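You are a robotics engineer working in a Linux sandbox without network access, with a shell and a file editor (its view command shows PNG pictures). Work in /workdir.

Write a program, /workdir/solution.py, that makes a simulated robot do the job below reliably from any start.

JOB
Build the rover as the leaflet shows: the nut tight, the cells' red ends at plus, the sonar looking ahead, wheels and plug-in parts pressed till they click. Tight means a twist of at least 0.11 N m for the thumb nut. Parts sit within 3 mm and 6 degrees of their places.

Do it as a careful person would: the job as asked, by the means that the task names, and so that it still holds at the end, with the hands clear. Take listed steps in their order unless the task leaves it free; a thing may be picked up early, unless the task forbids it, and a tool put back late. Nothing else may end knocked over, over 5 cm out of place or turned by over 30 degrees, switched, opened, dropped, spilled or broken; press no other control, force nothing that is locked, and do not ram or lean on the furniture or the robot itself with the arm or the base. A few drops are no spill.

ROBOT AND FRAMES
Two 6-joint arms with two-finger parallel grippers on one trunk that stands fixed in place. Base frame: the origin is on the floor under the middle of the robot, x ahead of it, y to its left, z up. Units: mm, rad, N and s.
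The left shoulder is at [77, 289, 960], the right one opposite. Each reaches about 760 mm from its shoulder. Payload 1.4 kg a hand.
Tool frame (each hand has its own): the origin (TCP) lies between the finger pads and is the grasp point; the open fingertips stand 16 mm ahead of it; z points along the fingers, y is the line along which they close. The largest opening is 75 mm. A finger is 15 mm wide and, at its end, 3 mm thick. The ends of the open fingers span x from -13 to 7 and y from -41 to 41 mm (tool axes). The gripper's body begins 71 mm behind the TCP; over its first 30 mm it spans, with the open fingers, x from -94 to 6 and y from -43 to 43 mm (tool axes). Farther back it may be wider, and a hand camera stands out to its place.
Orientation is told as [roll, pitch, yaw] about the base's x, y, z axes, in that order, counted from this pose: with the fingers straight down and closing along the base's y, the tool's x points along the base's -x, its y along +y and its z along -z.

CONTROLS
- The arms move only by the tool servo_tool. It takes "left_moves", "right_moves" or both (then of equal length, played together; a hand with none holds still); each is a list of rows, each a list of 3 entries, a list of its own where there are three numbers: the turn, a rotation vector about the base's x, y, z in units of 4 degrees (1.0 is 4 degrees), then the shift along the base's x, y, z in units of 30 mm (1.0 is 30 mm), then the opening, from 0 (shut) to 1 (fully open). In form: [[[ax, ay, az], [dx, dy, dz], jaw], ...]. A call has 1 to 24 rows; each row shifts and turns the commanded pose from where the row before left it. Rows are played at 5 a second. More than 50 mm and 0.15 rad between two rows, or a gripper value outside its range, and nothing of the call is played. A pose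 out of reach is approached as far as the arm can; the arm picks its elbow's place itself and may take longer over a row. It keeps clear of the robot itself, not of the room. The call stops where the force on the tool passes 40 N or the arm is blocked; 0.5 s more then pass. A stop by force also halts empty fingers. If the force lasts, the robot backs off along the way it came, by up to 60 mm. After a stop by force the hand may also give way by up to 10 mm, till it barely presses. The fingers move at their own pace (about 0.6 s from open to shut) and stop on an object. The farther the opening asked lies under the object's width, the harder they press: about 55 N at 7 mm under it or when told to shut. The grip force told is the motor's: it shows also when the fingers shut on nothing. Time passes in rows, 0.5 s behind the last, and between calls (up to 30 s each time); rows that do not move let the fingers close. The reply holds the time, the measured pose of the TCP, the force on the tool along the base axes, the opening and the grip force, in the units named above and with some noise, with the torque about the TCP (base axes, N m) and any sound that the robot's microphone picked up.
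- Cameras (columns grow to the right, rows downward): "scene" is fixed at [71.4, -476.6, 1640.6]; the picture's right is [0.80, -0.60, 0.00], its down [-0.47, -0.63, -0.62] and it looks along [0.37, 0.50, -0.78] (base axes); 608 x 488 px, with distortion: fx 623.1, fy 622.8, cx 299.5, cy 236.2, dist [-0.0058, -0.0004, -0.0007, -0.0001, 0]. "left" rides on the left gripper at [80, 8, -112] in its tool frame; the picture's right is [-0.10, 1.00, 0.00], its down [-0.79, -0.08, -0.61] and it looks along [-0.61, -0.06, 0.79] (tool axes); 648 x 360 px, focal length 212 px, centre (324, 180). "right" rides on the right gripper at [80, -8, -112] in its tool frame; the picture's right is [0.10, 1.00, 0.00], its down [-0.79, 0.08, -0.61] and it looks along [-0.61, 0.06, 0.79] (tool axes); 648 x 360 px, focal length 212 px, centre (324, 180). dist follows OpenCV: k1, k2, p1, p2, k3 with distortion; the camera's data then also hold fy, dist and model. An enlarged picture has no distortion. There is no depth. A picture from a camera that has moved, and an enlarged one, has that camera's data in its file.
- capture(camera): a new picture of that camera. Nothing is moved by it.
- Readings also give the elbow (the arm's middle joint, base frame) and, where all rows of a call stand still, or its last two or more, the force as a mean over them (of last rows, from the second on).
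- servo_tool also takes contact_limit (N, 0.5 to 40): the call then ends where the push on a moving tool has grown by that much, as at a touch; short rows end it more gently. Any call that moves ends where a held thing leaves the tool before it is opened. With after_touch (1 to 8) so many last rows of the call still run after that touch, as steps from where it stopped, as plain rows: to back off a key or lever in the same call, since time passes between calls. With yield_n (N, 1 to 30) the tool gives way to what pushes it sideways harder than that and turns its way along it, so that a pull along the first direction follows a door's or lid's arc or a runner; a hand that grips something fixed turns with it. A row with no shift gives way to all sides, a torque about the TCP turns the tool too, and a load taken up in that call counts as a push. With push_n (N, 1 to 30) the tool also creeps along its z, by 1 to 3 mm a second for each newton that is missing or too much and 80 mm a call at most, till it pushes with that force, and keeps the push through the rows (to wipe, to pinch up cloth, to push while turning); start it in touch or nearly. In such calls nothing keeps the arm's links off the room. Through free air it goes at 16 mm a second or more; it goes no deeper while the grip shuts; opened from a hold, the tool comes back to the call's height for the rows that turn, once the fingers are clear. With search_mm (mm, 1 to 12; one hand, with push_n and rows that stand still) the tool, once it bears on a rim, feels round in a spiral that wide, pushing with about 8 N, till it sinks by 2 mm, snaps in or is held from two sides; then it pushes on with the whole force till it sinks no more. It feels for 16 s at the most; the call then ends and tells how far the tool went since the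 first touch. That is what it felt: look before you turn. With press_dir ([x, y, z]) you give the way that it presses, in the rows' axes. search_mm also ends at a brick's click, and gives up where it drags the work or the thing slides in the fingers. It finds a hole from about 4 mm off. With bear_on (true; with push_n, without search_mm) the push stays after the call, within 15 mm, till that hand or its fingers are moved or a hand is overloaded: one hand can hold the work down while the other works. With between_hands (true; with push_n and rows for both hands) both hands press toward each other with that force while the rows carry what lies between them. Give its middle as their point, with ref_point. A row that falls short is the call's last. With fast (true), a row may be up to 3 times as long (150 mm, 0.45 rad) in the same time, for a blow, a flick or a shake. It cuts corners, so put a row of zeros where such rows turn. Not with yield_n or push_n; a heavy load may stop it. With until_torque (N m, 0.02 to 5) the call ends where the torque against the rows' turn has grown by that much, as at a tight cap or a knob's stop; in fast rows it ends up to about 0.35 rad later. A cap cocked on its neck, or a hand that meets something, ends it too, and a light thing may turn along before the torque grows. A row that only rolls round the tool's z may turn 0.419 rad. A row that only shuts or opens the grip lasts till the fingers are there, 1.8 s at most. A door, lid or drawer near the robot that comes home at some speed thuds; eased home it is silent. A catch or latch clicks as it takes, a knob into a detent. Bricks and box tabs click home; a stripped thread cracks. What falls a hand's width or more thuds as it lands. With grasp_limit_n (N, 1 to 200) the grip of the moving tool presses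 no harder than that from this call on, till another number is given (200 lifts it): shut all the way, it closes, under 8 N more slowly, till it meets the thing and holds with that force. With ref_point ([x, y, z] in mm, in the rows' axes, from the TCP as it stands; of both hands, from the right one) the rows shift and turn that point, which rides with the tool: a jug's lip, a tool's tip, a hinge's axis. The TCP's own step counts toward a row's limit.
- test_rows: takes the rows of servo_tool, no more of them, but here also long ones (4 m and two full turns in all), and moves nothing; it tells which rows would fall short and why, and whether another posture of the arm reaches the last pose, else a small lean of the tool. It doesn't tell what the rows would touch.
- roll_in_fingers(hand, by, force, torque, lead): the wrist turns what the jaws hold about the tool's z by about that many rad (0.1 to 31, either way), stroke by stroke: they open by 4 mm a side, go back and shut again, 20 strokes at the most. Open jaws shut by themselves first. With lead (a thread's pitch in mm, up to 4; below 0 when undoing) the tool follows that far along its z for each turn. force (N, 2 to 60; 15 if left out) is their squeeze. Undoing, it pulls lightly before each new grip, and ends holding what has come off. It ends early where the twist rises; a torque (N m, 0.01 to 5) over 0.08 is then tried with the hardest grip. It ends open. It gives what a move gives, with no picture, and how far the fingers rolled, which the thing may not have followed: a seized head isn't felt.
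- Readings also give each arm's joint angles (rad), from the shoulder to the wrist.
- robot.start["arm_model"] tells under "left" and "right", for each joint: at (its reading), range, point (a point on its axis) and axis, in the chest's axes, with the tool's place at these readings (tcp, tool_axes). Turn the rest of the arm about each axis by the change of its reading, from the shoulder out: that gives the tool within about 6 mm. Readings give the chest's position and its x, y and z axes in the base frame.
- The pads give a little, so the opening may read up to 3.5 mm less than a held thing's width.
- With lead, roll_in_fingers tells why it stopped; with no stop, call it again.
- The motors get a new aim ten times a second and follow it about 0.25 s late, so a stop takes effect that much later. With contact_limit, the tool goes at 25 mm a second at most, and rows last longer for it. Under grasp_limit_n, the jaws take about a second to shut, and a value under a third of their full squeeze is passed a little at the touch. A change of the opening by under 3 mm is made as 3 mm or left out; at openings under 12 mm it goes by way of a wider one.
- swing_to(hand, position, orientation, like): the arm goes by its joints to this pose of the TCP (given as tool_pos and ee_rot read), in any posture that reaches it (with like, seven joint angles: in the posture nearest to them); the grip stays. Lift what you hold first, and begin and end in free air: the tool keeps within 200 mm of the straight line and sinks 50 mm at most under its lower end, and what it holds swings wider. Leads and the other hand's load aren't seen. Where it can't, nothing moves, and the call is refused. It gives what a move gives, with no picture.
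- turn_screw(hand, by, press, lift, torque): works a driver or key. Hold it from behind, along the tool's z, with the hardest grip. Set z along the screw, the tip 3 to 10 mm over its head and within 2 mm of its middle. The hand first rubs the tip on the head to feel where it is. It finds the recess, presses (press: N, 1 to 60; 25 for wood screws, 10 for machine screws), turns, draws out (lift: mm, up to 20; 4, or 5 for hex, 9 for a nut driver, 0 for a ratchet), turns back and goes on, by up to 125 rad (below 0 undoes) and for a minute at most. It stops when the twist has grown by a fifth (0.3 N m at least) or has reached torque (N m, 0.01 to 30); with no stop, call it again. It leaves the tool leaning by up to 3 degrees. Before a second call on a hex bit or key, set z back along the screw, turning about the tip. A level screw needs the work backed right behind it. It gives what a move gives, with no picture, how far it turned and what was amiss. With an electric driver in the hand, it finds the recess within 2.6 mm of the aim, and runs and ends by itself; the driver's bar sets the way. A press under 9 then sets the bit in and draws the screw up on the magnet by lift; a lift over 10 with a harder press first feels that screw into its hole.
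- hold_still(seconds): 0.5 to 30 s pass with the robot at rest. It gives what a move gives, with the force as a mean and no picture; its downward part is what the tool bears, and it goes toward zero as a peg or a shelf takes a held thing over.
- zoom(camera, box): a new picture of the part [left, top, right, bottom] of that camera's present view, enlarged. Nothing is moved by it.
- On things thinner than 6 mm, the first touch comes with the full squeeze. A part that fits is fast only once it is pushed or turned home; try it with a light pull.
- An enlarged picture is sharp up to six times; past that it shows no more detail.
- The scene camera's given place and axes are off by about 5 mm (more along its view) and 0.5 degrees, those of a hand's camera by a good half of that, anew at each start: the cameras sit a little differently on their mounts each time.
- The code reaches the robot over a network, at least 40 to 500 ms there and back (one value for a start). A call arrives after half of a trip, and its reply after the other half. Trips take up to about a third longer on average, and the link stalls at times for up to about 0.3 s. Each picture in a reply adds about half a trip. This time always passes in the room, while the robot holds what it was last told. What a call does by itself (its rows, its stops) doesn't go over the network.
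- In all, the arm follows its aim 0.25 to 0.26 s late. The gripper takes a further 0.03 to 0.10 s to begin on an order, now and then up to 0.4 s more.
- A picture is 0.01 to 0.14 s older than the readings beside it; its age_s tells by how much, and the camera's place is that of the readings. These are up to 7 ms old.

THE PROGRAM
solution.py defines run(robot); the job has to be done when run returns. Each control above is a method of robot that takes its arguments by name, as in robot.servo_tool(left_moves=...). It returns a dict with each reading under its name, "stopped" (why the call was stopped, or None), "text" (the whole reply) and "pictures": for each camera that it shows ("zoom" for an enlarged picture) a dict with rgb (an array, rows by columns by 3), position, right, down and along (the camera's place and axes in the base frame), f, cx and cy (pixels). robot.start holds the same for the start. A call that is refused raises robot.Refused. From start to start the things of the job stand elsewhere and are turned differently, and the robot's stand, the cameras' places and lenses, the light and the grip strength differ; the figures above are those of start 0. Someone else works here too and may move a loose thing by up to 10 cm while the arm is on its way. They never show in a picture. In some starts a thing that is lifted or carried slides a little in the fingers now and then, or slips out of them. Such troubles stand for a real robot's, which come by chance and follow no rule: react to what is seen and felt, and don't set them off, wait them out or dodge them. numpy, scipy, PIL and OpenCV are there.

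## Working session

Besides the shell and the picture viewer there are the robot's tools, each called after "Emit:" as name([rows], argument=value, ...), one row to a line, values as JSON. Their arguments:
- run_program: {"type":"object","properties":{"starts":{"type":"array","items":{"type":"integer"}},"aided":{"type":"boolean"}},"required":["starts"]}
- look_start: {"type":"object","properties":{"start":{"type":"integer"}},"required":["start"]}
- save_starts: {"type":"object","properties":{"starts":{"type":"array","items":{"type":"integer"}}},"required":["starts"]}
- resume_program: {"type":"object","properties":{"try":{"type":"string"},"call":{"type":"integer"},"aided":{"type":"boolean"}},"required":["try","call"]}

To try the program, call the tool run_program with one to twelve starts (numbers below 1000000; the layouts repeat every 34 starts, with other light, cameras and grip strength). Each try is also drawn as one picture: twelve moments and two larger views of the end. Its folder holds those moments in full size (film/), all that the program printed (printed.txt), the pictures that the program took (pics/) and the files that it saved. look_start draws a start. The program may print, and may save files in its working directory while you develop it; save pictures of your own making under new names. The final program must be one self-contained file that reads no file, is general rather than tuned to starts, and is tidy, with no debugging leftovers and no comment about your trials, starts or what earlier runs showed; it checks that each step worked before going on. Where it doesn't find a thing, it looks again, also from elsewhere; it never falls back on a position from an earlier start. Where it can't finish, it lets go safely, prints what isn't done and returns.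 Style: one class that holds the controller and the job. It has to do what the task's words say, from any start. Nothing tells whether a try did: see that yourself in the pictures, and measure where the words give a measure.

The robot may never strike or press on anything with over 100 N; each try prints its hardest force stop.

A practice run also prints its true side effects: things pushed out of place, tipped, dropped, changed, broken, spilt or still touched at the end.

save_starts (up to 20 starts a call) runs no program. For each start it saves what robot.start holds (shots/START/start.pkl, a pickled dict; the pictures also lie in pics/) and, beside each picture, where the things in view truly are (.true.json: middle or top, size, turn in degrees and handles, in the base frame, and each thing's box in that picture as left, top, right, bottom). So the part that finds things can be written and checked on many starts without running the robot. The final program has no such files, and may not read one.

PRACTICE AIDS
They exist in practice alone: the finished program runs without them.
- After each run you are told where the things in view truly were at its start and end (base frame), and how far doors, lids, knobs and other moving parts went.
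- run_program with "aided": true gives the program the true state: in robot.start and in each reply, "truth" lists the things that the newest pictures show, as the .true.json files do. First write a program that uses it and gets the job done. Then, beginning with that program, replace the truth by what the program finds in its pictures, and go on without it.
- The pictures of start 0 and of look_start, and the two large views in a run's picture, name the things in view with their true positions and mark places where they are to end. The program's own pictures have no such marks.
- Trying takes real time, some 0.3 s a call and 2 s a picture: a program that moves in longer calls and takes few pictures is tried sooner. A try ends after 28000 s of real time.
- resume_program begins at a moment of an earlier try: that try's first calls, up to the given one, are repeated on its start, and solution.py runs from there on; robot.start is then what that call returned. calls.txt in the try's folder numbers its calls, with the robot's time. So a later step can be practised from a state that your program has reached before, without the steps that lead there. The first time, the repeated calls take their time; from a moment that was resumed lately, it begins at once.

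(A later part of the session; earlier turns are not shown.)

```bash
cd /workdir && cat src/a_geom.py src/b_shapes.py src/c_models.py
```

```text
import collections
import contextlib
import dataclasses
import functools
import itertools
from types import SimpleNamespace

import cv2
import numpy as np
from scipy.linalg import block_diag
from scipy.spatial import ConvexHull
from scipy.spatial.transform import Rotation

# ---------------------------------------------------------------- rigid motions

X, Y, Z = np.eye(3)


def unit(v):
    return v / (np.linalg.norm(v, axis=-1, keepdims=True) + 1e-12)


def turn(axis, degrees):
    return Rotation.from_rotvec(np.multiply(axis, np.radians(degrees))).as_matrix()


def frame(place=(0, 0, 0), axes=np.eye(3)):
    pose = np.eye(4)
    pose[:3, :3], pose[:3, 3] = axes, place
    return pose


def inverse(pose):
    return frame(-pose[:3, :3].T @ pose[:3, 3], pose[:3, :3].T)


def carry(pose, points):
    return np.asarray(points, float) @ pose[:3, :3].T + pose[:3, 3]


def nudged(pose, step):
    """The pose shifted by step[:3] and turned about its own origin by step[3:]."""
    return frame(pose[:3, 3] + step[:3], Rotation.from_rotvec(step[3:]).as_matrix() @ pose[:3, :3])


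def gap(start, goal):
    """The step that nudges start into goal."""
    return np.r_[goal[:3, 3] - start[:3, 3], Rotation.from_matrix(goal[:3, :3] @ start[:3, :3].T).as_rotvec()]


def shifted(pose, by):
    return frame(pose[:3, 3] + by, pose[:3, :3])


def square(axes):
    u, _, vt = np.linalg.svd(axes)
    return u @ vt


def angle(a, b):
    return np.degrees(np.arccos(np.clip(unit(np.asarray(a, float)) @ unit(np.asarray(b, float)), -1, 1)))


def apart(a, b):
    """Distance in mm and angle in degrees between two poses."""
    step = gap(a, b)
    return np.linalg.norm(step[:3]), np.degrees(np.linalg.norm(step[3:]))


# ---------------------------------------------------------------- shapes

PAINTS = {
    "table": (150, 165, 125), "deck": (200, 155, 35), "rim": (55, 53, 48), "black": (32, 32, 28),
    "red": (170, 45, 40), "blue": (35, 95, 150), "sky": (40, 130, 200), "purple": (90, 55, 125),
    "green": (45, 115, 55), "orange": (205, 85, 20), "cream": (205, 198, 170), "wood": (175, 130, 80),
    "gold": (165, 125, 35), "steel": (135, 140, 125), "finger": (45, 45, 40), "unsure": (0, 0, 0),
}
PAINT = {name: i for i, name in enumerate(PAINTS)}
PALETTE = np.array(list(PAINTS.values()), float)


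def block(size, at=(0, 0, 0), bevel=0.0):
    corners = np.array(list(itertools.product((-1, 1), repeat=3)))
    cuts = bevel * (1 - np.eye(3)) if bevel else [0]
    return np.vstack([corners * (np.divide(size, 2) - cut) for cut in cuts]) + at


def lathe(profile, at=(0, 0, 0), axis=2, sides=32):
    """A body of revolution from (radius, height) pairs."""
    a = np.arange(sides) * 2 * np.pi / sides
    grow = 2 / (1 + np.cos(np.pi / sides))
    rings = [np.c_[grow * r * np.cos(a), grow * r * np.sin(a), np.full(sides, h)] for r, h in profile]
    return np.roll(np.vstack(rings), axis - 2, axis=1) + at


def plate(width, length, radius, low, high):
    a = np.radians(np.linspace(0, 90, 4))
    arc = np.c_[width / 2 - radius + radius * np.cos(a), length / 2 - radius + radius * np.sin(a)]
    return np.array([(sx * x, sy * y, z) for x, y in arc for sx in (-1, 1) for sy in (-1, 1) for z in (low, high)])


def shape(solids, spacing=0.8):
    """Convex solids, given as (corners, paint), with their faces and with points along their edges."""
    planes, starts, paints, edge_rows = [], [], [], []
    for corners, paint in solids:
        hull = ConvexHull(corners)
        faces = hull.equations
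        starts.append(sum(map(len, planes)))
        planes.append(faces[np.unique(faces.round(4) + 0.0, axis=0, return_index=True)[1]])
        paints.append(PAINT[paint])
        for i, others in enumerate(hull.neighbors):
            for k, j in enumerate(others):
                if i < j and faces[i, :3] @ faces[j, :3] < 0.9999:
                    a, b = corners[np.delete(hull.simplices[i], k)]
                    n = max(1, round(np.linalg.norm(b - a) / spacing))
                    points = a + (np.arange(n)[:, None] + 0.5) / n * (b - a)
                    facts = np.r_[unit(b - a), faces[i, :3], faces[j, :3], PAINT[paint]]
                    edge_rows.append(np.c_[points, np.tile(facts, (n, 1))])
    rows = np.vstack(edge_rows)
    bodies = [corners for corners, _ in solids]
    corners = np.vstack(bodies)
    return SimpleNamespace(
        planes=planes, paints=paints, bodies=bodies, corners=corners[ConvexHull(corners).vertices],
        middles=np.array([(b.min(0) + b.max(0)) / 2 for b in bodies]),
        radii=np.array([np.linalg.norm(np.ptp(b, axis=0)) / 2 for b in bodies]),
        points=rows[:, :3], tangents=rows[:, 3:6], left=rows[:, 6:9], right=rows[:, 9:12],
        paint=rows[:, 12].astype(int))


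def cast(world, eye, rays):
    """How far unit rays from the eye go till they meet one of the (shape, pose) pairs, and the paint there."""
    depth, paint = np.full(len(rays), np.inf), np.full(len(rays), PAINT["table"])
    for body, pose in world:
        origin, local = carry(inverse(pose), eye), rays @ pose[:3, :3]
        toward = body.middles - origin
        near = np.sum(toward ** 2, axis=1) - (local @ toward.T) ** 2 < body.radii ** 2
        for k in np.flatnonzero(near.any(axis=0)):
            rows, faces = np.flatnonzero(near[:, k]), body.planes[k]
            slope = local[rows] @ faces[:, :3].T
            reach = -(faces[:, :3] @ origin + faces[:, 3]) / np.where(slope == 0, 1e-12, slope)
            enter = np.where(slope < 0, reach, -np.inf).max(axis=1)
            leave = np.where(slope >= 0, reach, np.inf).min(axis=1)
            hit = (enter < leave) & (enter > 0) & (enter < depth[rows])
            depth[rows[hit]], paint[rows[hit]] = enter[hit], body.paints[k]
    return depth, paint


# ---------------------------------------------------------------- the kit

DECK, AXLE, PEG, FRONT, MIDDLE, CELL_ROWS = 12.0, 69.5, 109.5, -106.5, -65.5, (19.5, -22.5)
BOARD = 6.0


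def chassis_solids():
    """The chassis: x toward the plus marks, y toward the tail, z up from the table."""
    solids = [(plate(100, 245, 8.3, DECK - 4, DECK), "deck"),
              (lathe([(2.5, DECK), (2.5, 49.5), (1, 52)], (0, AXLE, 0), sides=12), "unsure"),
              (lathe([(3, DECK), (3, 20.5), (1.5, 23)], (0, PEG, 0), sides=12), "unsure")]
    rims = socket((-20, MIDDLE), 44.6, 28.6, 5) + socket((31, MIDDLE), 18.6, 24.6, 5) + socket((0, FRONT), 36.6, 12.6, 6)
    for s in (-1, 1):
        rims += socket((27 * s, AXLE), 38.6, 20.6, 5.5) + socket((37 * s, FRONT), 14.6, 14.6, 7.5)
        for y in CELL_ROWS:
            rims += [wall((24 * s, y), 1, inner, 7.8, 10.4) for inner in (-9.3, 9.3)]
            solids.append((wall((0, y), 0, 33.2 * s, 14, 14), "unsure"))
            solids.append((block((10.6, 14, 0.1), (42.9 * s, y, DECK)), "red" if s > 0 else "black"))
    return solids + [(rim, "rim") for rim in rims]


def wall(centre, axis, inner, length, height):
    """A wall on the deck whose face, with a lead-in at its top, lies at inner along the axis from the centre."""
    section = [(0, 0), (3, 0), (3, height), (1.5, height), (0, height - 2)]
    points = np.array([(inner + np.sign(inner) * d, s * length / 2, z) for d, z in section for s in (-1, 1)])
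    return points[:, [axis, 1 - axis, 2]] + (*centre, DECK)


def socket(centre, width, length, height):
    return [wall(centre, axis, s * inner / 2, other + 6, height)
            for axis, inner, other in ((0, width, length), (1, length, width)) for s in (-1, 1)]


def spins(axis, count):
    return [turn(axis, 360 * k / count) for k in range(count)]


def part_kind(name, solids, size, paint, seats, alike, rests, rim=0.0, grips=(1,), table_grips=(0, 1, 2), depth=6.0,
              round_about=None, travel=None, bite=2.3, push=0, likeness=0.5, lean=25):
    """A kind of part, with z up when it is mounted and its origin in the middle of the box that the fingers take.

    alike are the turns that leave it the same, rests the axes that can be up when it lies on the table, and rim is
    how far its seat reaches up its sides. It is held along one of grips for mounting, else along one of table_grips,
    with the fingertips up to depth past its middle, and clicks home under a push of about so many newtons.
    """
    return SimpleNamespace(name=name, shape=shape(solids, 0.6), size=np.array(size, float), paint=paint, seats=seats,
                           alike=alike, rests=rests, rim=rim, grips=grips, table_grips=table_grips, depth=depth,
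                           round_about=round_about, travel=travel or rim, bite=bite, push=push, likeness=likeness, lean=lean)


CHASSIS = shape(chassis_solids())
WHEEL_FRAME = SimpleNamespace(bodies=[block((26, 52, 16))])
HALF_TURN = turn(Z, 180)

MOTOR = part_kind(
    "gear motor",
    [(block((24, 20, 20), (-7, 0, 0), 2), "steel"), (block((14, 20, 20), (12, 0, 0), 1), "gold"),
     (lathe([(3.8, 19), (3.8, 24.7)], axis=0, sides=16), "steel"),
     (lathe([(1.9, 24.7), (1.9, 35.5), (1, 37)], axis=0, sides=16), "steel")],
    (38, 20, 20), "gold", [frame((27, AXLE, 22)), frame((-27, AXLE, 22), HALF_TURN)], spins(X, 4), (Z, X),
    rim=5.5, table_grips=(1, 2), likeness=0.36)
CLAMP = part_kind(
    "motor clamp",
    [(plate(58, 27, 2.2, -2.65, 6.45), "red"), (lathe([(2.9, -2.7), (2.9, 6.5)], sides=16), "black")]
    + [(block((13.7, 3, 3.8), (x, y, -4.55)), "red") for x in (-20, 20) for y in (-12, 12)],
    (58, 27, 12.9), "red", [frame((0, AXLE, 34.65))], spins(Z, 2), (Z, Y, -Z, X), depth=3, travel=20, bite=5)
NUT = part_kind(
    "thumb nut",
    [(lathe([(9.8, -3), (9.8, 7)]), "sky"), (lathe([(6.3, -7), (6.3, -3)]), "sky"),
     (lathe([(2.6, -7.05), (2.6, 7.05)], sides=16), "black")],
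    (19.6, 19.6, 14), "sky", [frame((0, AXLE, 48.1))], spins(Z, 24), (Z, Y, -Z), table_grips=(0, 1), depth=3,
    round_about=2, travel=11, bite=4.2, lean=1)
WHEEL = part_kind(
    "wheel",
    [(lathe([(21.5, -7.9), (21.5, 7.9)], axis=0, sides=48), "black"),
     (lathe([(15.45, -8.2), (15.45, 8.2)], axis=0), "cream"), (lathe([(2.3, -8.25), (2.3, 8.25)], axis=0, sides=16), "black")],
    (16, 43, 43), "black", [frame((59.6, AXLE, 22)), frame((-59.6, AXLE, 22), HALF_TURN)],
    spins(X, 24), (Z, X, -X), round_about=0, travel=12, bite=3.2, push=28)
CELL = part_kind(
    "cell",
    [(lathe([(8.9, -32.5), (8.9, 19.6)], axis=0), "green"), (lathe([(8.9, 19.6), (8.9, 31.5)], axis=0), "red"),
     (lathe([(4, 31.5), (4, 32.5)], axis=0, sides=16), "steel")],
    (65, 18, 18), "green", [frame((0, y, 21)) for y in CELL_ROWS], spins(X, 24), (Z, X, -X), depth=5,
    round_about=0, travel=14, push=16)
CONTROLLER = part_kind(
    "controller", [(block((44, 28, 16), bevel=1.8), "blue")],
    (44, 28, 16), "blue", [frame((-20, MIDDLE, 20))], spins(Z, 2), (Z, Y, X, -Z), rim=5, grips=(0, 1), push=26)
RADIO = part_kind(
    "radio", [(block((18, 24, 16), bevel=1.8), "purple")],
    (18, 24, 16), "purple", [frame((31, MIDDLE, 20))], spins(Z, 2), (Z, Y, X, -Z), rim=5, grips=(0, 1), push=24)
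SENSOR = part_kind(
    "line sensor", [(block((14, 14, 26), bevel=1.8), "black")],
    (14, 14, 26), "black", [frame((x, FRONT, 25)) for x in (37, -37)], spins(Z, 4), (Y, Z, -Z), rim=7.5,
    depth=3, push=26)
LAMP = part_kind(
    "tail lamp",
    [(lathe([(7.8, -17.5), (7.8, -5.6)]), "black"),
     (lathe([(7.8, -5.6), (7.8, 10.3), (6.25, 14.15), (5.4, 15.6), (1, 17.5)]), "orange")],
    (15.6, 15.6, 35), "orange", [frame((0, PEG, 29.5))], spins(Z, 24), (Y, Z), depth=3, round_about=2, travel=11,
    bite=4.2, push=18)
SONAR = part_kind(
    "sonar",
    [(block((36, 12, 28), bevel=1.7), "cream")]
    + [(lathe(profile, (x, 0, 4.8), axis=1, sides=24), paint) for x in (-9, 9)
       for profile, paint in (([(6.7, -14.5), (7.4, -13.8), (7.4, -6)], "steel"), ([(5.8, -14.55), (5.8, -7)], "black"))],
    (36, 12, 28), "cream", [frame((0, FRONT, 26))], spins(Z, 1), (Y, Z, -Y, -Z, X, -X), rim=6, grips=(0,),
    table_grips=(0, 2), depth=1, push=26, likeness=0.43)
LEAFLET_ORDER = (MOTOR, CLAMP, NUT, WHEEL, CELL, CONTROLLER, RADIO, SENSOR, LAMP, SONAR)
SEARCH_ORDER = (CELL, WHEEL, MOTOR, CLAMP, CONTROLLER, RADIO, NUT, LAMP, SONAR, SENSOR)

# ---------------------------------------------------------------- the hand

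TIP = np.array([-0.5, 0, 15.6])
HAND_SPHERES = np.array([(-5, 0, 2, 20), (-20, 0, -32, 34), (-44, 0, -125, 36), (88, 0, -122, 24), (45, 0, -125, 20)]
                        + [(x, y, -80, 34) for x in (-17, -72) for y in (-25, 25)])


@functools.lru_cache(maxsize=32)
def finger_shape(opening):
    """The fingers as the hand's camera sees them, in the tool's frame."""
    solids = []
    for s in (-1, 1):
        cuts = [[(x, s * (opening / 2 + y), z) for x in (5.5, back) for y in (inner, outer)]
                for z, back, inner, outer in ((15.6, -6.6, 0.17, 2.9), (-11, -26.5, 0.17, 7.6), (-44, -75, 7.2, 21.3),
                                              (-52, -60, 7.2, 27))]
        solids += [(np.array(cuts[k] + cuts[k + 1]), paint) for k, paint in enumerate(("finger", "finger", "unsure"))]
    return shape(solids + [(block((104, opening + 60, 40), (-42, 0, -72)), "unsure")])


@functools.lru_cache(maxsize=64)
def hand_points(opening):
    """Points on the fingers' ends, and on the rest of the hand with its camera."""
    def section(z, count):
        back, outer = (np.interp(-z, (-15.6, 11, 44, 60), values) for values in ((-6.6, -26.5, -50, -94), (2.9, 7.6, 21, 26)))
        return [(x, s * (opening / 2 + y), z) for x in np.linspace(back, 5.5, count) for y in (0, outer) for s in (-1, 1)]
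    ends = [point for z in (15.6, 11, 6, 0, -7) for point in section(z, 4)]
    rest = [point for z, count in ((-18, 3), (-31, 4), (-44, 4), (-52, 5)) for point in section(z, count)]
    half = max(45, opening / 2 + 26)
    rest += [(x, y, z) for x in np.linspace(-95, 7, 7) for y in np.linspace(-half, half, 7) for z in (-61, -100)]
    rest += [(x, y, z) for x in (76, 100) for y in (-20, 0, 20) for z in (-108, -135)]
    rest += [(x, 0, -125) for x in (15, 35, 55)]
    return np.array(ends), np.array(rest)
```

```bash
cd /workdir && cat src/e_arm.py
```

```text
# ---------------------------------------------------------------- the arms

DOWN = np.diag([-1.0, 1.0, -1.0])
JOINTS = [0, 1, 3, 4, 5, 6]
PLATFORM = np.array([150.0, 400.0, 893.0])


def arm_geometry(start, side):
    """Link lengths and limits for the angles: heading, shoulder, elbow, wrist pitch, wrist swing and roll."""
    model = start["arm_model"][side]
    chest = frame(start["chest position"], np.array(start["chest axes"]).T)
    points, axes = carry(chest, model["point"])[JOINTS], np.array(model["axis"])[JOINTS] @ chest[:3, :3].T
    tool = chest @ frame(model["tcp"], square(np.array(model["tool_axes"]).T))
    wrist = points[4] + axes[4] * (axes[4] @ (points[3] - points[4]))
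    lengths = np.linalg.norm(np.diff([points[1], points[2], points[3], wrist], axis=0), axis=1)
    arm = SimpleNamespace(root=np.r_[points[0, :2], points[1, 2]], lead=np.linalg.norm((points[1] - points[0])[:2]),
                          lengths=lengths, wrist=carry(inverse(tool), wrist) * (1, 0, 1), base=np.eye(4))
    angles = solve(arm, tool)[0]
    arm.signs = np.sign(np.sum(jacobian(arm, angles)[3:].T * axes, axis=1))
    arm.zero = angles - arm.signs * np.array(model["at"])[JOINTS]
    arm.limits = np.sort(arm.zero[:, None] + arm.signs[:, None] * np.array(model["range"])[JOINTS], axis=1)
    return arm


def solve(arm, tools):
    """The joint angles for tool poses, and by how many mm the arm could stretch farther."""
    tools = inverse(arm.base) @ tools
    x, z = tools[..., :3, 0], tools[..., :3, 2]
    wrist = tools[..., :3, 3] + tools[..., :3, :3] @ arm.wrist - arm.root
    heading = np.arctan2(wrist[..., 1], wrist[..., 0])
    out = np.stack([np.cos(heading), np.sin(heading), 0 * heading], axis=-1)
    side = np.cross(Z, out)
    swing = np.arcsin(np.clip(np.sum(z * side, axis=-1), -1, 1))
    pitch = np.arctan2(np.sum(z * out, axis=-1), z[..., 2]) % (2 * np.pi)
    plain = np.cos(pitch)[..., None] * out - np.sin(pitch)[..., None] * Z
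    roll = np.arctan2(np.sum(np.cross(plain, x) * z, axis=-1), np.sum(plain * x, axis=-1))
    upper, fore, last = arm.lengths
    far, high = np.sum(wrist * out, axis=-1) - arm.lead - last * np.sin(pitch), wrist[..., 2] - last * np.cos(pitch)
    elbow = np.arccos(np.clip((far ** 2 + high ** 2 - upper ** 2 - fore ** 2) / (2 * upper * fore), -1, 1))
    shoulder = np.arctan2(far, high) - np.arctan2(fore * np.sin(elbow), upper + fore * np.cos(elbow))
    angles = np.stack([heading, shoulder, elbow, pitch - shoulder - elbow, swing, roll], axis=-1)
    return angles, upper + fore - np.hypot(far, high)


def links(arm, angles):
    """The tool's pose, and a point on and the direction of each joint's axis."""
    heading, shoulder, elbow, pitch, swing, roll = np.moveaxis(np.asarray(angles, float), -1, 0)[..., None]
    out = np.cos(heading) * X + np.sin(heading) * Y
    side = np.cross(Z, out)
    points, lean = [arm.root + 0 * out, arm.root + arm.lead * out], 0
    for length, bend in zip(arm.lengths, (shoulder, elbow, pitch)):
        lean = lean + bend
        way = np.sin(lean) * out + np.cos(lean) * Z
        points.append(points[-1] + length * way)
    plain = np.cross(side, way)
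    z = np.cos(swing) * way + np.sin(swing) * side
    x = np.cos(roll) * plain + np.sin(roll) * np.cross(z, plain)
    tool = np.zeros(out.shape[:-1] + (4, 4))
    tool[..., :3, :3] = np.stack([x, np.cross(z, x), z], axis=-1)
    tool[..., :3, 3], tool[..., 3, 3] = points[-1] - tool[..., :3, :3] @ arm.wrist, 1
    axes = np.stack([Z + 0 * out, side, side, side, -plain, z], axis=-2)
    return arm.base @ tool, carry(arm.base, np.stack([*points, points[-1]], axis=-2)), axes @ arm.base[:3, :3].T


def jacobian(arm, angles, point=np.zeros(3)):
    """How a point that rides with the tool shifts, and how the tool turns, with each joint."""
    _, joints, axes = links(arm, angles)
    return np.vstack([np.cross(axes, point - joints).T, axes.T])


def swayed(axes, lever):
    """How a point shifts and turns with a nudge, given in some axes, of a body whose origin lies lever behind it."""
    return np.block([[axes, np.cross(axes.T, lever).T], [np.zeros((3, 3)), axes]])


def bends(arm, angles, trend):
    """How each joint's true angle departs from its reading per unit of its offset, its slack and its sag."""
    elbow = arm.lengths[0] * np.sin(angles[1])
    wrist = elbow + arm.lengths[1] * np.sin(angles[1] + angles[2])
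    levers = [0, wrist / 1000 - 0.35, (wrist - elbow) / 1000 - 0.2, np.sin(angles[1:4].sum()), -np.sin(angles[4]), 0]
    return np.c_[np.eye(6), np.diag(trend), np.diag(levers)]


def spheres(arm, angles):
    """Centres and radii of spheres that cover an arm with its hand."""
    tool, joints, axes = links(arm, angles)
    hand = np.einsum("...ij,pj->...pi", tool[..., :3, :3], HAND_SPHERES[:, :3]) + tool[..., None, :3, 3]
    limbs = [joints[..., k, :] * (1 - share) + joints[..., k + 1, :] * share for k in (1, 2) for share in (0.25, 0.5, 0.75, 1)]
    limbs = np.stack([*limbs, joints[..., 4, :], joints[..., 4, :] + 62 * axes[..., 4, :]], axis=-2)
    return np.concatenate([hand, limbs], axis=-2), np.r_[HAND_SPHERES[:, 3], [45] * 9, 38]


def clearance(arm, angles, other, other_angles):
    """For each of an arm's postures, how near it comes to the other arm in any of that one's."""
    (mine, radii), theirs = spheres(arm, angles), spheres(other, other_angles)[0]
    reach = np.linalg.norm(mine[:, None, :, None] - theirs[None, :, None], axis=-1) - radii[:, None] - radii
    return reach.min(axis=(1, 2, 3))


def off_platform(arm, angles):
    """How far the hand and wrist keep from the platform on which the arms stand."""
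    centres, radii = spheres(arm, angles)
    centres[..., 1] = np.abs(centres[..., 1])
    return np.delete(np.linalg.norm(np.maximum(0, centres - PLATFORM), axis=-1) - radii, np.s_[9:15], axis=-1).min(axis=-1)


def read_tool(reading, side):
    return frame(reading[side + "_tool_pos"], Rotation.from_euler("xyz", reading[side + "_ee_rot"]).as_matrix() @ DOWN)


# ---------------------------------------------------------------- the map of the table

CELL_MM, MAP_CORNER, MAP_SHAPE = 2.0, np.array([0.0, -800.0]), (500, 800)
MAP_PLACES = np.dstack([*(np.indices(MAP_SHAPE) + 0.5) * CELL_MM + MAP_CORNER[:, None, None], np.zeros(MAP_SHAPE)])


def cells_of(points):
    return tuple(np.clip(((points[..., k] - MAP_CORNER[k]) / CELL_MM).astype(int), 0, MAP_SHAPE[k] - 1) for k in (0, 1))


def stamp(heights, body, pose):
    """Raise the map to the top of each of a shape's solids."""
    for corners in body.bodies:
        points = carry(pose, corners)
        outline = cv2.convexHull(((points[:, 1::-1] - MAP_CORNER[::-1]) / CELL_MM * 16 - 8).astype(np.int32))
        low = np.maximum(outline[:, 0].min(axis=0) // 16 - 1, 0)
        high = np.maximum(outline[:, 0].max(axis=0) // 16 + 2, 0)
        window = heights[low[1]:high[1], low[0]:high[0]]
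        if window.size:
            mask = cv2.fillConvexPoly(np.zeros(window.shape, np.uint8), outline - 16 * low, 1, shift=4)
            window[mask > 0] = np.maximum(window[mask > 0], points[:, 2].max())


def grown(image, mm):
    n = 2 * round(mm / CELL_MM) + 1
    return cv2.dilate(image, cv2.getStructuringElement(cv2.MORPH_ELLIPSE, (n, n)))


def joined(mask, places):
    """Those patches of the map that hold one of the places."""
    labels = cv2.connectedComponents(mask.astype(np.uint8))[1]
    return mask & np.isin(labels, [labels[cells_of(place)] for place in places])


def overlap(outlines, half):
    """Which outlines reach into the rectangle with these half sides about the origin."""
    return ((outlines.min(axis=-2) < half) & (outlines.max(axis=-2) > np.negative(half))).all(axis=-1)


def headroom(heights, poses, points):
    """How far the lowest of the points stays above the map, for each of the poses."""
    placed = np.einsum("nij,pj->npi", poses[:, :3, :3], points, optimize=True) + poses[:, None, :3, 3]
    return (placed[..., 2] - heights[cells_of(placed)]).min(axis=1, initial=np.inf)


# ---------------------------------------------------------------- ways to hold a part


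def upward(pose):
    """The part's own axis that points most nearly up."""
    k = np.argmax(np.abs(pose[2, :3]))
    return np.eye(3)[k] * np.sign(pose[2, k])


def lowest(kind, up):
    return (kind.shape.corners @ up).min()


def tidied(kind, pose):
    """Of the poses in which a part looks the same, one with a side up that is listed for its kind."""
    axes = pose[:3, :3]
    if kind.round_about is not None and abs(axes[2, kind.round_about]) < 0.7:
        axis = np.eye(3)[kind.round_about]
        up = next(rest for rest in kind.rests if rest @ axis == 0)
        axes = axes @ turn(axis, np.degrees(np.arctan2(np.cross(up, axes[2]) @ axis, up @ axes[2])))
    options = [frame(pose[:3, 3], axes @ alike) for alike in kind.alike]
    return next((p for rest in kind.rests for p in options if upward(p) @ rest > 0.5), options[0])


def variants(kind, pose):
    """The poses in which a part looks the same and has the same side up."""
    up = upward(pose)
    return np.array([pose @ frame(axes=alike) for alike in kind.alike if up @ alike @ up > 0.999])


def lying(kind, up, place, heading):
    """The pose of a part that rests with one of its axes up."""
    other = np.roll(np.abs(up), 1)
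    return frame(place - lowest(kind, up) * Z, turn(Z, heading) @ np.array([other, np.cross(up, other), up]))


def laid_flat(kind, pose, height):
    """The pose nearest to the given one in which a part rests on a level at a height."""
    up = upward(pose)
    axes = Rotation.from_rotvec(np.cross(pose[:3, :3] @ up, Z)).as_matrix() @ pose[:3, :3]
    return frame((*pose[:2, 3], height - lowest(kind, up)), axes)


def resting_poses(kind, up, spots):
    """Poses of a part at each of the (place, cost) spots with each of twelve headings, and their costs."""
    poses = np.array([[lying(kind, up, place, heading) for heading in range(0, 360, 30)] for place, _ in spots])
    return poses, np.tile([[cost] for _, cost in spots], 12)


def way_in(kind, seat):
    """The way, in the chassis's axes, that a part goes into its seat."""
    return -np.sign(seat[0, 3]) * X if kind is WHEEL else -Z


def holds(kind, first_up, second_up, seated, seating):
    """Tool poses in a part's frame, with the width held, that suit it with the one and with the other side up.

    It may be taken from its seat, and it may be bound for its seat; the fingers then keep above the seat's rim.
    """
    result = []
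    for k in kind.grips if seating else kind.table_grips:
        across = np.eye(3)[k]
        if across @ first_up or across @ second_up:
            continue
        for degrees in range(-54, 55, 3 if first_up @ second_up == 0 else 6):
            z = turn(across, degrees) @ -first_up
            tilts = angle(z, -first_up), angle(z, -second_up)
            if tilts[1] > (kind.lean if seating else 55):
                continue
            tip = z * kind.depth
            for up, tilt, rim in zip((first_up, second_up), tilts, (kind.rim * seated, kind.rim * seating)):
                tip = tip + up * max(0, lowest(kind, up) + rim + 2 + 6 * np.sin(np.radians(tilt)) - tip @ up)
            for y in (across, -across):
                pose = frame(tip, np.array([np.cross(y, z), y, z]).T) @ frame(-TIP)
                result.append(SimpleNamespace(pose=pose, width=kind.size[k], tilts=tilts))
    return result
```

```bash
cd /workdir && cat src/f_motion.py
```

```text
# ---------------------------------------------------------------- the controller and the job

STIFFNESS = np.array([80e3, 80e3, 80e3, 10e3, 10e3, 10e3])
FRICTION = np.array([[-0.004, -0.025, -0.011, -0.008, -0.010, -0.007], [0.004, 0.020, 0.008, 0.008, 0.010, 0.008]])
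LEADS = np.array([0.175, 0.175, 0.175, 0.48, 0.48, 0.48])
JERKS = np.array([0.003, 0.003, 0.006, 0.002, 0.0013, 0.002])
JOINT_CHOICES = np.array(list(itertools.product((0, 1), repeat=6))[1:])
HEADING, SHOULDER, WRIST = 0, 1, np.arange(6) > 2
SLACK = np.array([-0.0025, -0.0005, -0.0005, -0.0008, -0.0015, -0.0007])
SAG = np.array([0, 0.025, 0.025, 0.011, 0.009, 0])
CHASSIS_SLOTS = np.s_[60:64]
FOLDED = np.array([0.0, -0.1, 1.75, 1.25, 0.0, 0.0])
# Row by row, the sideways force (N) and the twist (N mm) that go with each newton of a downward push.
SWAYS = np.array([(size * np.cos(k), size * np.sin(k), 8 * np.sin(0.7 * k))
                  for k, size in enumerate((0, 0.07, 0.13, 0.13, 0.13, 0.13, 0.13, 0.13, 0.09, 0.05))] + [(0, 0, 0)])
FULL_OPENING = 75.0
TIGHT = 0.24


class Setback(Exception):
    """A step that did not work and may be tried again."""


class Cramped(Setback):
    """A move that was not begun, as the robot itself is in its way."""


@dataclasses.dataclass(eq=False)
class Part:
    """A part with its pose on the table, its seat on the chassis, or its pose and width between the fingers.

    floor is how high over the table it rests, or None if it does not lie flat on a known level. It is stiff if it has
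    withstood a press. Its skin is points on it, with the colours that they showed when it was taken.
    """

    kind: SimpleNamespace
    pose: np.ndarray
    floor: float = None
    seat: np.ndarray = None
    fast: bool = False
    has_clicked: bool = False
    stiff: bool = False
    proud: float = 0.0
    ends_told: bool = False
    held: np.ndarray = None
    taken: np.ndarray = None
    width: float = 0.0
    skin: tuple = None


class RoverBuilder:
    """Builds the rover with two soft arms, steering by the cameras on the hands."""

    def __init__(self, robot):
        self.robot, self.reading, self.heard = robot, dict(robot.start), ""
        self.arms = [arm_geometry(robot.start, side) for side in ("left", "right")]
        for k, (arm, side) in enumerate(zip(self.arms, ("left", "right"))):
            arm.side, arm.as_read = side, arm_geometry(robot.start, side)
            arm.joint_slots, arm.mount_slots, arm.base_slots = (np.s_[30 * k + a:30 * k + b] for a, b in ((0, 18), (18, 24), (24, 30)))
            arm.aim, arm.opening, arm.load, arm.trend = read_tool(robot.start, side), FULL_OPENING, None, np.zeros(6)
            arm.lens = picture(robot.start["pictures"][side])
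            arm.mount, arm.table_tint = inverse(arm.aim) @ arm.lens.pose, None
            arm.home = FOLDED + (np.sign(arm.root[1]) * 0.75, 0, 0, 0, 0, 0)
        # What is learnt on the way: the errors of each arm's joints, camera and base, then where the chassis lies.
        self.adopt(np.r_[np.tile(np.r_[np.zeros(6), SLACK, SAG, np.zeros(10), -0.013, 0], 2), 500, 0, 740, 0])
        doubts = np.r_[[0.012] * 3, [0.05] * 3, [0.001] * 6, 0.6 * SAG, [3] * 3, [0.005] * 3, [5] * 3, 0.005, 0.007, 0]
        causes = np.diag(np.r_[doubts, doubts, 100, 100, 20, 1])
        # A wrist that is out of true shows less at the fingertips than its lever would have it.
        causes[[24, 54], [3, 33]] = 250 * doubts[3]
        self.doubt = causes @ causes.T
        self.chassis, self.parts, self.lost_at, self.lost_wheel = np.eye(4), [], None, np.eye(4)
        self.random = np.random.default_rng(0)
        self.ready, self.bearable, self.tries = False, -1.0, 0
        self.ground = np.where(MAP_PLACES[..., 0] > 480, 300, 100).astype(np.float32)
        self.frames = np.zeros(MAP_SHAPE, np.float32)
        self.bare, self.wood, self.board, self.kept_clear = np.zeros((4, *MAP_SHAPE), bool)

    # ------------------------------------------------------------ where the hands are

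    def adopt(self, learnt):
        self.learnt = learnt
        for arm in self.arms:
            arm.base = nudged(frame(arm.root), learnt[arm.base_slots]) @ frame(-arm.root)

    def motors(self, arm):
        return arm.zero + arm.signs * np.array(self.reading[arm.side + "_joint angles"])[JOINTS]

    def command(self, arm):
        return solve(arm.as_read, arm.aim)[0]

    def bend(self, arm, angles, trend):
        return bends(arm, angles, trend) @ self.learnt[arm.joint_slots]

    def joints(self, arm):
        """The true joint angles."""
        motors = self.motors(arm)
        return motors + self.bend(arm, motors, arm.trend)

    def tool(self, arm):
        return links(arm, self.joints(arm))[0]

    def mount(self, arm):
        return nudged(arm.mount, self.learnt[arm.mount_slots])

    def width(self, arm):
        return self.reading[arm.side + "_width"]

    def force(self, arm):
        return np.array(self.reading.get(arm.side + "_mean force", self.reading[arm.side + "_wrist_force"]))

    def table(self):
        return self.learnt[CHASSIS_SLOTS][2]

    def feasible(self, arm, tools):
        """The true joint angles for tool poses, and how many rad they keep from the joints' ends, full stretch and the platform.

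        The pose as it truly is has to be within the arm's range as well as the pose as it is read.
        """
        angles = solve(arm, tools)[0]
        both = np.array([angles - self.learnt[arm.joint_slots][:6], solve(arm.as_read, tools)[0]])
        room = np.minimum(both - arm.limits[:, 0], arm.limits[:, 1] - both).min(axis=-1)
        room = np.minimum(room, both[..., 2] - 0.25).min(axis=0)
        near = (room > -0.1) & (tools[..., 0, 3] < PLATFORM[0] + 330)
        room[near] = np.minimum(room[near], (off_platform(arm.as_read, both[:, near]).min(axis=0) - 18) / 100)
        return angles, room

    # ------------------------------------------------------------ moving

    def note(self, reply):
        self.reading = reply
        self.heard += str(reply.get("heard", ""))

    def clicked(self):
        """Whether something has snapped home in this step, and nothing has popped out since."""
        return self.heard.rfind("snap") > self.heard.rfind("pop")

    def nears_robot(self, arm, commands):
        """Whether a series of commands closes in on the platform or the other arm."""
        other = self.partner(arm)
        gaps = np.minimum(off_platform(arm.as_read, commands),
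                          clearance(arm.as_read, commands, other.as_read, np.array([self.motors(other), self.command(other)])))
        return gaps.min() < min(22, gaps[0] - 1)

    def send(self, commands, still=0, **options):
        """Play equally long lists of joint commands, given as (arm, list) pairs, and then rows that stand still."""
        rows, cramped = [], False
        for arm, angles in commands:
            allowed = np.clip(np.reshape(angles, (-1, 6)), arm.limits[:, 0] + 0.03, arm.limits[:, 1] - 0.03)
            allowed[:, 2] = np.maximum(allowed[:, 2], 0.15)
            aims = [arm.aim, *links(arm.as_read, allowed)[0]]
            rows.append([gap(a, b) for a, b in zip(aims, aims[1:])] + [np.zeros(6)] * still)
            cramped = cramped or self.nears_robot(arm, np.vstack([self.command(arm), allowed]))
        steps = np.array(rows)
        sizes = np.maximum(np.linalg.norm(steps[..., :3], axis=-1) / 48, np.linalg.norm(steps[..., 3:], axis=-1) / 0.145)
        cuts = np.maximum(1, np.ceil(sizes.max(axis=0))).astype(int)
        steps = np.repeat(steps / cuts[:, None], cuts, axis=1)
        for first in range(0, steps.shape[1], 24):
            parts = list(zip((arm for arm, _ in commands), steps[:, first:first + 24]))
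            moves = {arm.side + "_moves": [[(s[3:] / np.radians(4)).tolist(), (s[:3] / 30).tolist(), arm.opening / FULL_OPENING]
                                           for s in part] for arm, part in parts}
            # A row that falls short would leave the commanded pose unknown.
            if cramped and "fall short" in self.robot.test_rows(**moves)["text"]:
                self.tell("cramped")
                raise Cramped("the arm would come too near the robot itself")
            for arm, part in parts:
                arm.aim = functools.reduce(nudged, part, arm.aim)
            self.note(self.robot.servo_tool(**moves, **options))
            if self.reading["stopped"]:
                self.halted([arm for arm, _ in commands], self.reading["stopped"])

    def halted(self, arms, reason):
        """After a stop: let go of whatever is part of the rover, and get clear of it."""
        fixed = [arm for arm in self.arms if arm.opening < self.width(arm) - 3 and (not arm.load or arm.load.seat is not None)]
        for arm in fixed:
            arm.opening, arm.load = min(FULL_OPENING, self.width(arm) + 12), None
        if fixed:
            self.note(self.robot.servo_tool(**{arm.side + "_moves": [[[0, 0, 0], [0, 0, 0], arm.opening / FULL_OPENING]] * 4
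                                               for arm in fixed}))
        for arm in arms:
            self.free(arm)
        raise Setback(reason)

    def free(self, arm):
        """After a call that leaves the commanded pose unknown: rise into free air and command a known one."""
        for _ in range(4):
            low = read_tool(self.reading, arm.side)[2, 3]
            rise = [[[0, 0, 0], [0, 0, 0.5], arm.opening / FULL_OPENING]] * 4
            self.note(self.robot.servo_tool(**{arm.side + "_moves": rise}))
            if read_tool(self.reading, arm.side)[2, 3] > low + 30:
                break
        arm.aim = read_tool(self.reading, arm.side)
        self.swing(arm, self.motors(arm))

    def swing(self, arm, motors):
        """Command joint angles outright. Rows only add to the commanded pose, which so drifts over time."""
        aim = links(arm.as_read, motors)[0]
        orientation = Rotation.from_matrix(aim[:3, :3] @ DOWN).as_euler("xyz")
        try:
            self.note(self.robot.swing_to(hand=arm.side, position=aim[:3, 3].tolist(), orientation=orientation.tolist(),
                                          like=list(self.reading[arm.side + "_joint angles"])))
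            arm.aim = aim
        except self.robot.Refused:
            pass

    def eased(self, arm):
        """The command that holds the arm where it is, with no heavy joint about to slip."""
        motors = self.motors(arm)
        return np.clip(self.command(arm), *motors + FRICTION * (2, 0.6, 0.6, 0.8, 2, 2))

    def commands(self, arm, path):
        """Commands that take the joints along a path of true angles, leading each by what its friction needs.

        The first of them only takes up the friction, so that the joints set off together.
        """
        here, command, result = self.joints(arm), self.eased(arm), []
        for angles in path:
            moving = np.abs(angles - here) > 0.0003
            arm.trend = np.where(moving, np.sign(angles - here), arm.trend)
            for at in [angles] if result else [here, angles]:
                lead = np.where(arm.trend > 0, FRICTION[1], FRICTION[0]) - self.bend(arm, at - self.learnt[arm.joint_slots][:6], arm.trend)
                command = np.where(moving, at + lead, command)
                result.append(command)
            here = np.where(moving, angles, here)
        return result

    def straight(self, arm, goal, step):
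        """True joint angles along the straight way to a tool pose, at most step mm apart."""
        start = self.tool(arm)
        way = gap(start, goal)
        n = int(max(np.linalg.norm(way[:3]) / step, np.linalg.norm(way[3:]) / 0.1)) + 1
        return solve(arm, np.array([nudged(start, way * (k + 1) / n) for k in range(n)]))[0]

    def follow(self, arm, path, still=2):
        self.send([(arm, self.commands(arm, path))], still)

    def glide(self, arm, goal, step=12, still=2):
        self.follow(arm, self.straight(arm, goal, step), still)

    def best_step(self, arm, point, miss, weights, choices):
        """The joint step against a miss at a point. The joints move in jerks, so only those that help are used."""
        effects = choices[:, None] * (weights @ jacobian(arm, self.joints(arm), point))
        normal = effects.transpose(0, 2, 1) @ effects + 80 * np.eye(6)
        steps = -np.linalg.solve(normal, (weights @ miss @ effects)[..., None])[..., 0]
        left = np.sum((weights @ miss + np.einsum("nij,nj->ni", effects, steps)) ** 2, axis=1)
        return steps[np.argmin(left + np.sum((effects * JERKS) ** 2, axis=(1, 2)) + 80 * np.sum(steps ** 2, axis=1))]

    def trim(self, arm, measure, point, ways, mm, along, tries=9, wrist_only=False):
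        """Correct a miss at a point of the tool till it is within so many mm beside some ways, and along them.

        The wrist's joints always take a run-up from the same side, so that their friction is the same each time.
        """
        weights, marks, boost = (6 if wrist_only else 32) * np.eye(6), np.full(6, np.nan), np.zeros(6)
        choices = JOINT_CHOICES[:7] if wrist_only else JOINT_CHOICES
        free = np.linalg.pinv(ways) @ ways
        weights[:3, :3] = np.eye(3) - (1 - min(0.6, mm / along)) * free
        for leeway in np.linspace(1, 2, tries):
            miss = measure() / leeway
            if np.linalg.norm(miss[:3]) > 40:
                self.halted([arm], "the arm does not follow its commands")
            if (np.linalg.norm([miss[:3] - free @ miss[:3], free @ miss[:3], miss[3:]], axis=1) < (mm, along, 0.035)).all():
                return True
            before, miss = self.joints(arm), miss * leeway
            step = self.best_step(arm, carry(self.tool(arm), point), miss, weights, choices)
            fine, wrist = np.abs(step).max() < 0.025, WRIST & (np.abs(step) > 0.0004)
            ends = self.commands(arm, [before + step + np.sign(step) * boost])
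            rows = np.linspace(*ends, int(np.linalg.norm(miss[:3]) / 4) + 3)
            if fine:
                fresh = self.motors(arm) + step + FRICTION[1]
                marks = np.where(wrist, np.where(np.isnan(marks), fresh, marks + step), marks)
                run_up = np.c_[[1, 1, 0.3, 0.1, 0]] * (FRICTION[0] - FRICTION[1] - 0.004 - np.maximum(step, 0))
                rows = np.where(wrist, marks + run_up, ends[0] + np.c_[[0, 0, 0.4, 0.8, 1]] * (ends[1] - ends[0]))
                arm.trend = np.where(wrist, 1.0, arm.trend)
            else:
                marks[:] = np.nan
            self.send([(arm, rows)], 1)
            self.tell("trim", fine, step, self.joints(arm) - before)
            boost = (boost + 0.003) * (~WRIST & (step != 0) & ((self.joints(arm) - before) * step < 0.25 * step ** 2))
        return False

    def settle(self, arm, goal, mm=1.5, along=2.0):
        """Come down to a tool pose by the arm's own readings."""
        if apart(self.tool(arm), goal)[0] > 10:
            self.glide(arm, shifted(goal, 2 * Z), 10)
        self.trim(arm, lambda: gap(goal @ frame(TIP), self.tool(arm) @ frame(TIP)), TIP, [Z], mm, along, 5)

    def arc(self, arm, joint, point, toward):
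        """The way that a point goes when one joint alone moves it, which is the steadiest move of the arm."""
        way = unit(jacobian(arm, self.joints(arm), point)[:3, joint])
        return way * np.sign(way @ toward)

    def sweep(self, arm, joint, mm, toward):
        """Move the tool so many mm by one joint alone."""
        angles = self.joints(arm)
        motion = jacobian(arm, angles, self.tool(arm)[:3, 3])[:3, joint]
        step = mm / np.linalg.norm(motion) * np.sign(motion @ toward)
        self.follow(arm, angles + np.linspace(0, step, 4)[1:, None] * np.eye(6)[joint])

    def grip(self, arm, opening, **options):
        still = 3 if abs(opening - self.width(arm)) < 15 and not options else 6
        arm.opening = float(np.clip(opening, 0, FULL_OPENING))
        self.send([(arm, [])], still, **options)

    def joint_path(self, arm, corners):
        """Joint angles through the corners, spaced so that each is one row from the last."""
        path = []
        for a, b in zip(corners, corners[1:]):
            tools = links(arm, np.linspace(a, b, 9))[0]
            mm, degrees = np.max([apart(p, q) for p, q in zip(tools, tools[1:])], axis=0) * 8
            path += list(np.linspace(a, b, int(max(mm / 40, degrees / 7.5)) + 2)[1:])

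    def travel(self, arm, goal, still=2):
        """Go through free air to true joint angles, drawing the arm up and in as far as the things on the way need."""
        other = self.partner(arm)
        if np.abs(self.joints(other) - other.home).max() > 0.15:
            self.route(other, other.home, 0)
        self.route(arm, goal, still)

    def partner(self, arm):
        return self.arms[arm is self.arms[0]]

    def route(self, arm, goal, still):
        start, heights, other = self.joints(arm), grown(self.heights(), 14), self.partner(arm)
        points = np.vstack(hand_points(max(arm.opening, self.width(arm))))
        if arm.load:
            points = np.vstack([points, carry(arm.load.held, arm.load.kind.shape.corners[::3])])

        def room(path):
            tools, joints, _ = links(arm, path)
            wrists = joints[:, 3:5] - 60 * Z
            return np.min([headroom(heights, tools, points), (wrists[..., 2] - heights[cells_of(wrists)]).min(axis=1),
                           clearance(arm, path, other, self.joints(other)[None]) - 12, off_platform(arm, path) - 12], axis=0)

        def climb(angles):
            """The postures that lead straight up to where there is room to go sideways, with a pause at the top."""
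            steps, reach = self.feasible(arm, np.array([shifted(links(arm, angles)[0], mm * Z) for mm in range(0, 101, 20)]))
            steps = (steps - steps[0] + angles)[np.logical_and.accumulate(np.r_[True, reach[1:] > 0])]
            top = int(np.argmax(np.minimum(room(steps), 20)))
            return steps[[*range(top + 1), *[top] * (top > 0)]]

        def drawn(angles, share):
            return angles + share * (FOLDED - angles) * (0, 1, 1, 1, share, 0)

        up, down = climb(start), climb(goal)[::-1]
        enough, best = min(20, room(np.array([up[-1], down[0]])).min() - 2), None
        for share in (0, 0.1, 0.2, 0.35, 0.5, 0.75, 1):
            path = self.joint_path(arm, [up[-1], *[drawn(up[-1], share), drawn(down[0], share)] * (share > 0), down[0]])
            rooms = room(np.vstack([path, (np.vstack([up[-1], path[:-1]]) + path) / 2]))
            mark = min(rooms.min() - enough, np.percentile(rooms, 40) - (20 if len(path) > 4 else enough))
            if best is None or mark > best[0]:
                best = mark, path
            if mark >= 0:
                break
        self.swing(arm, self.command(arm))
        self.follow(arm, np.vstack([up[1:], best[1], down]), still)
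        if still and np.abs(self.command(arm) - self.motors(arm)).max() > 0.1:
            self.halted([arm], "the arm did not get where it was sent")

    def lift(self, arm, mm, still=0):
        """Rise straight up, as far toward mm as the arm reaches; at full stretch, by the shoulder alone."""
        goals = np.array([shifted(self.tool(arm), height * Z) for height in np.linspace(mm, 0.5 * mm, 3)])
        reached = self.feasible(arm, goals)[1] > -0.02
        if reached.any():
            self.glide(arm, goals[reached.argmax()], 10, still)
        else:
            self.sweep(arm, SHOULDER, mm, Z)

    def pushing(self, arm, angles, point, force):
        """What to add to the commands for the hand to push with a force at a point."""
        return force @ jacobian(arm, angles, point)[:3] / STIFFNESS

    def strength(self, arm, angles, points, way):
        """For postures, the hardest push at a point that can be given for a moment, and the hardest that can be kept up.

        The robot takes itself for blocked where a joint lags too far, or where the tool still does at the end of a call.
        """
        tools, joints, axes = links(arm, angles)
        per_newton = np.cross(axes, points[..., None, :] - joints) @ way / STIFFNESS
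        leads = np.arange(1, 44)[:, None] * per_newton[..., None, :]
        aims = links(arm, angles[..., None, :] + leads)[0]
        brief = (np.abs(leads) < LEADS).all(axis=-1) & (self.feasible(arm, aims)[1] > 0.02)
        lags = np.linalg.norm((aims - tools[..., None, :, :])[..., :3, :], axis=-2) @ (75, 75, 75, 1)
        lasting = brief & (lags < 100)
        return np.logical_and.accumulate([brief, lasting], axis=-1).sum(axis=-1)

    def heights(self, *without):
        """A map of how high things stand."""
        heights = self.ground + np.float32(self.table())
        stamp(heights, CHASSIS, self.chassis)
        for part in self.parts:
            if part not in without and not any(arm.load is part for arm in self.arms):
                stamp(heights, part.kind.shape, self.pose_of(part))
        return heights

    def pose_of(self, part):
        return part.pose if part.seat is None else self.chassis @ part.seat
```

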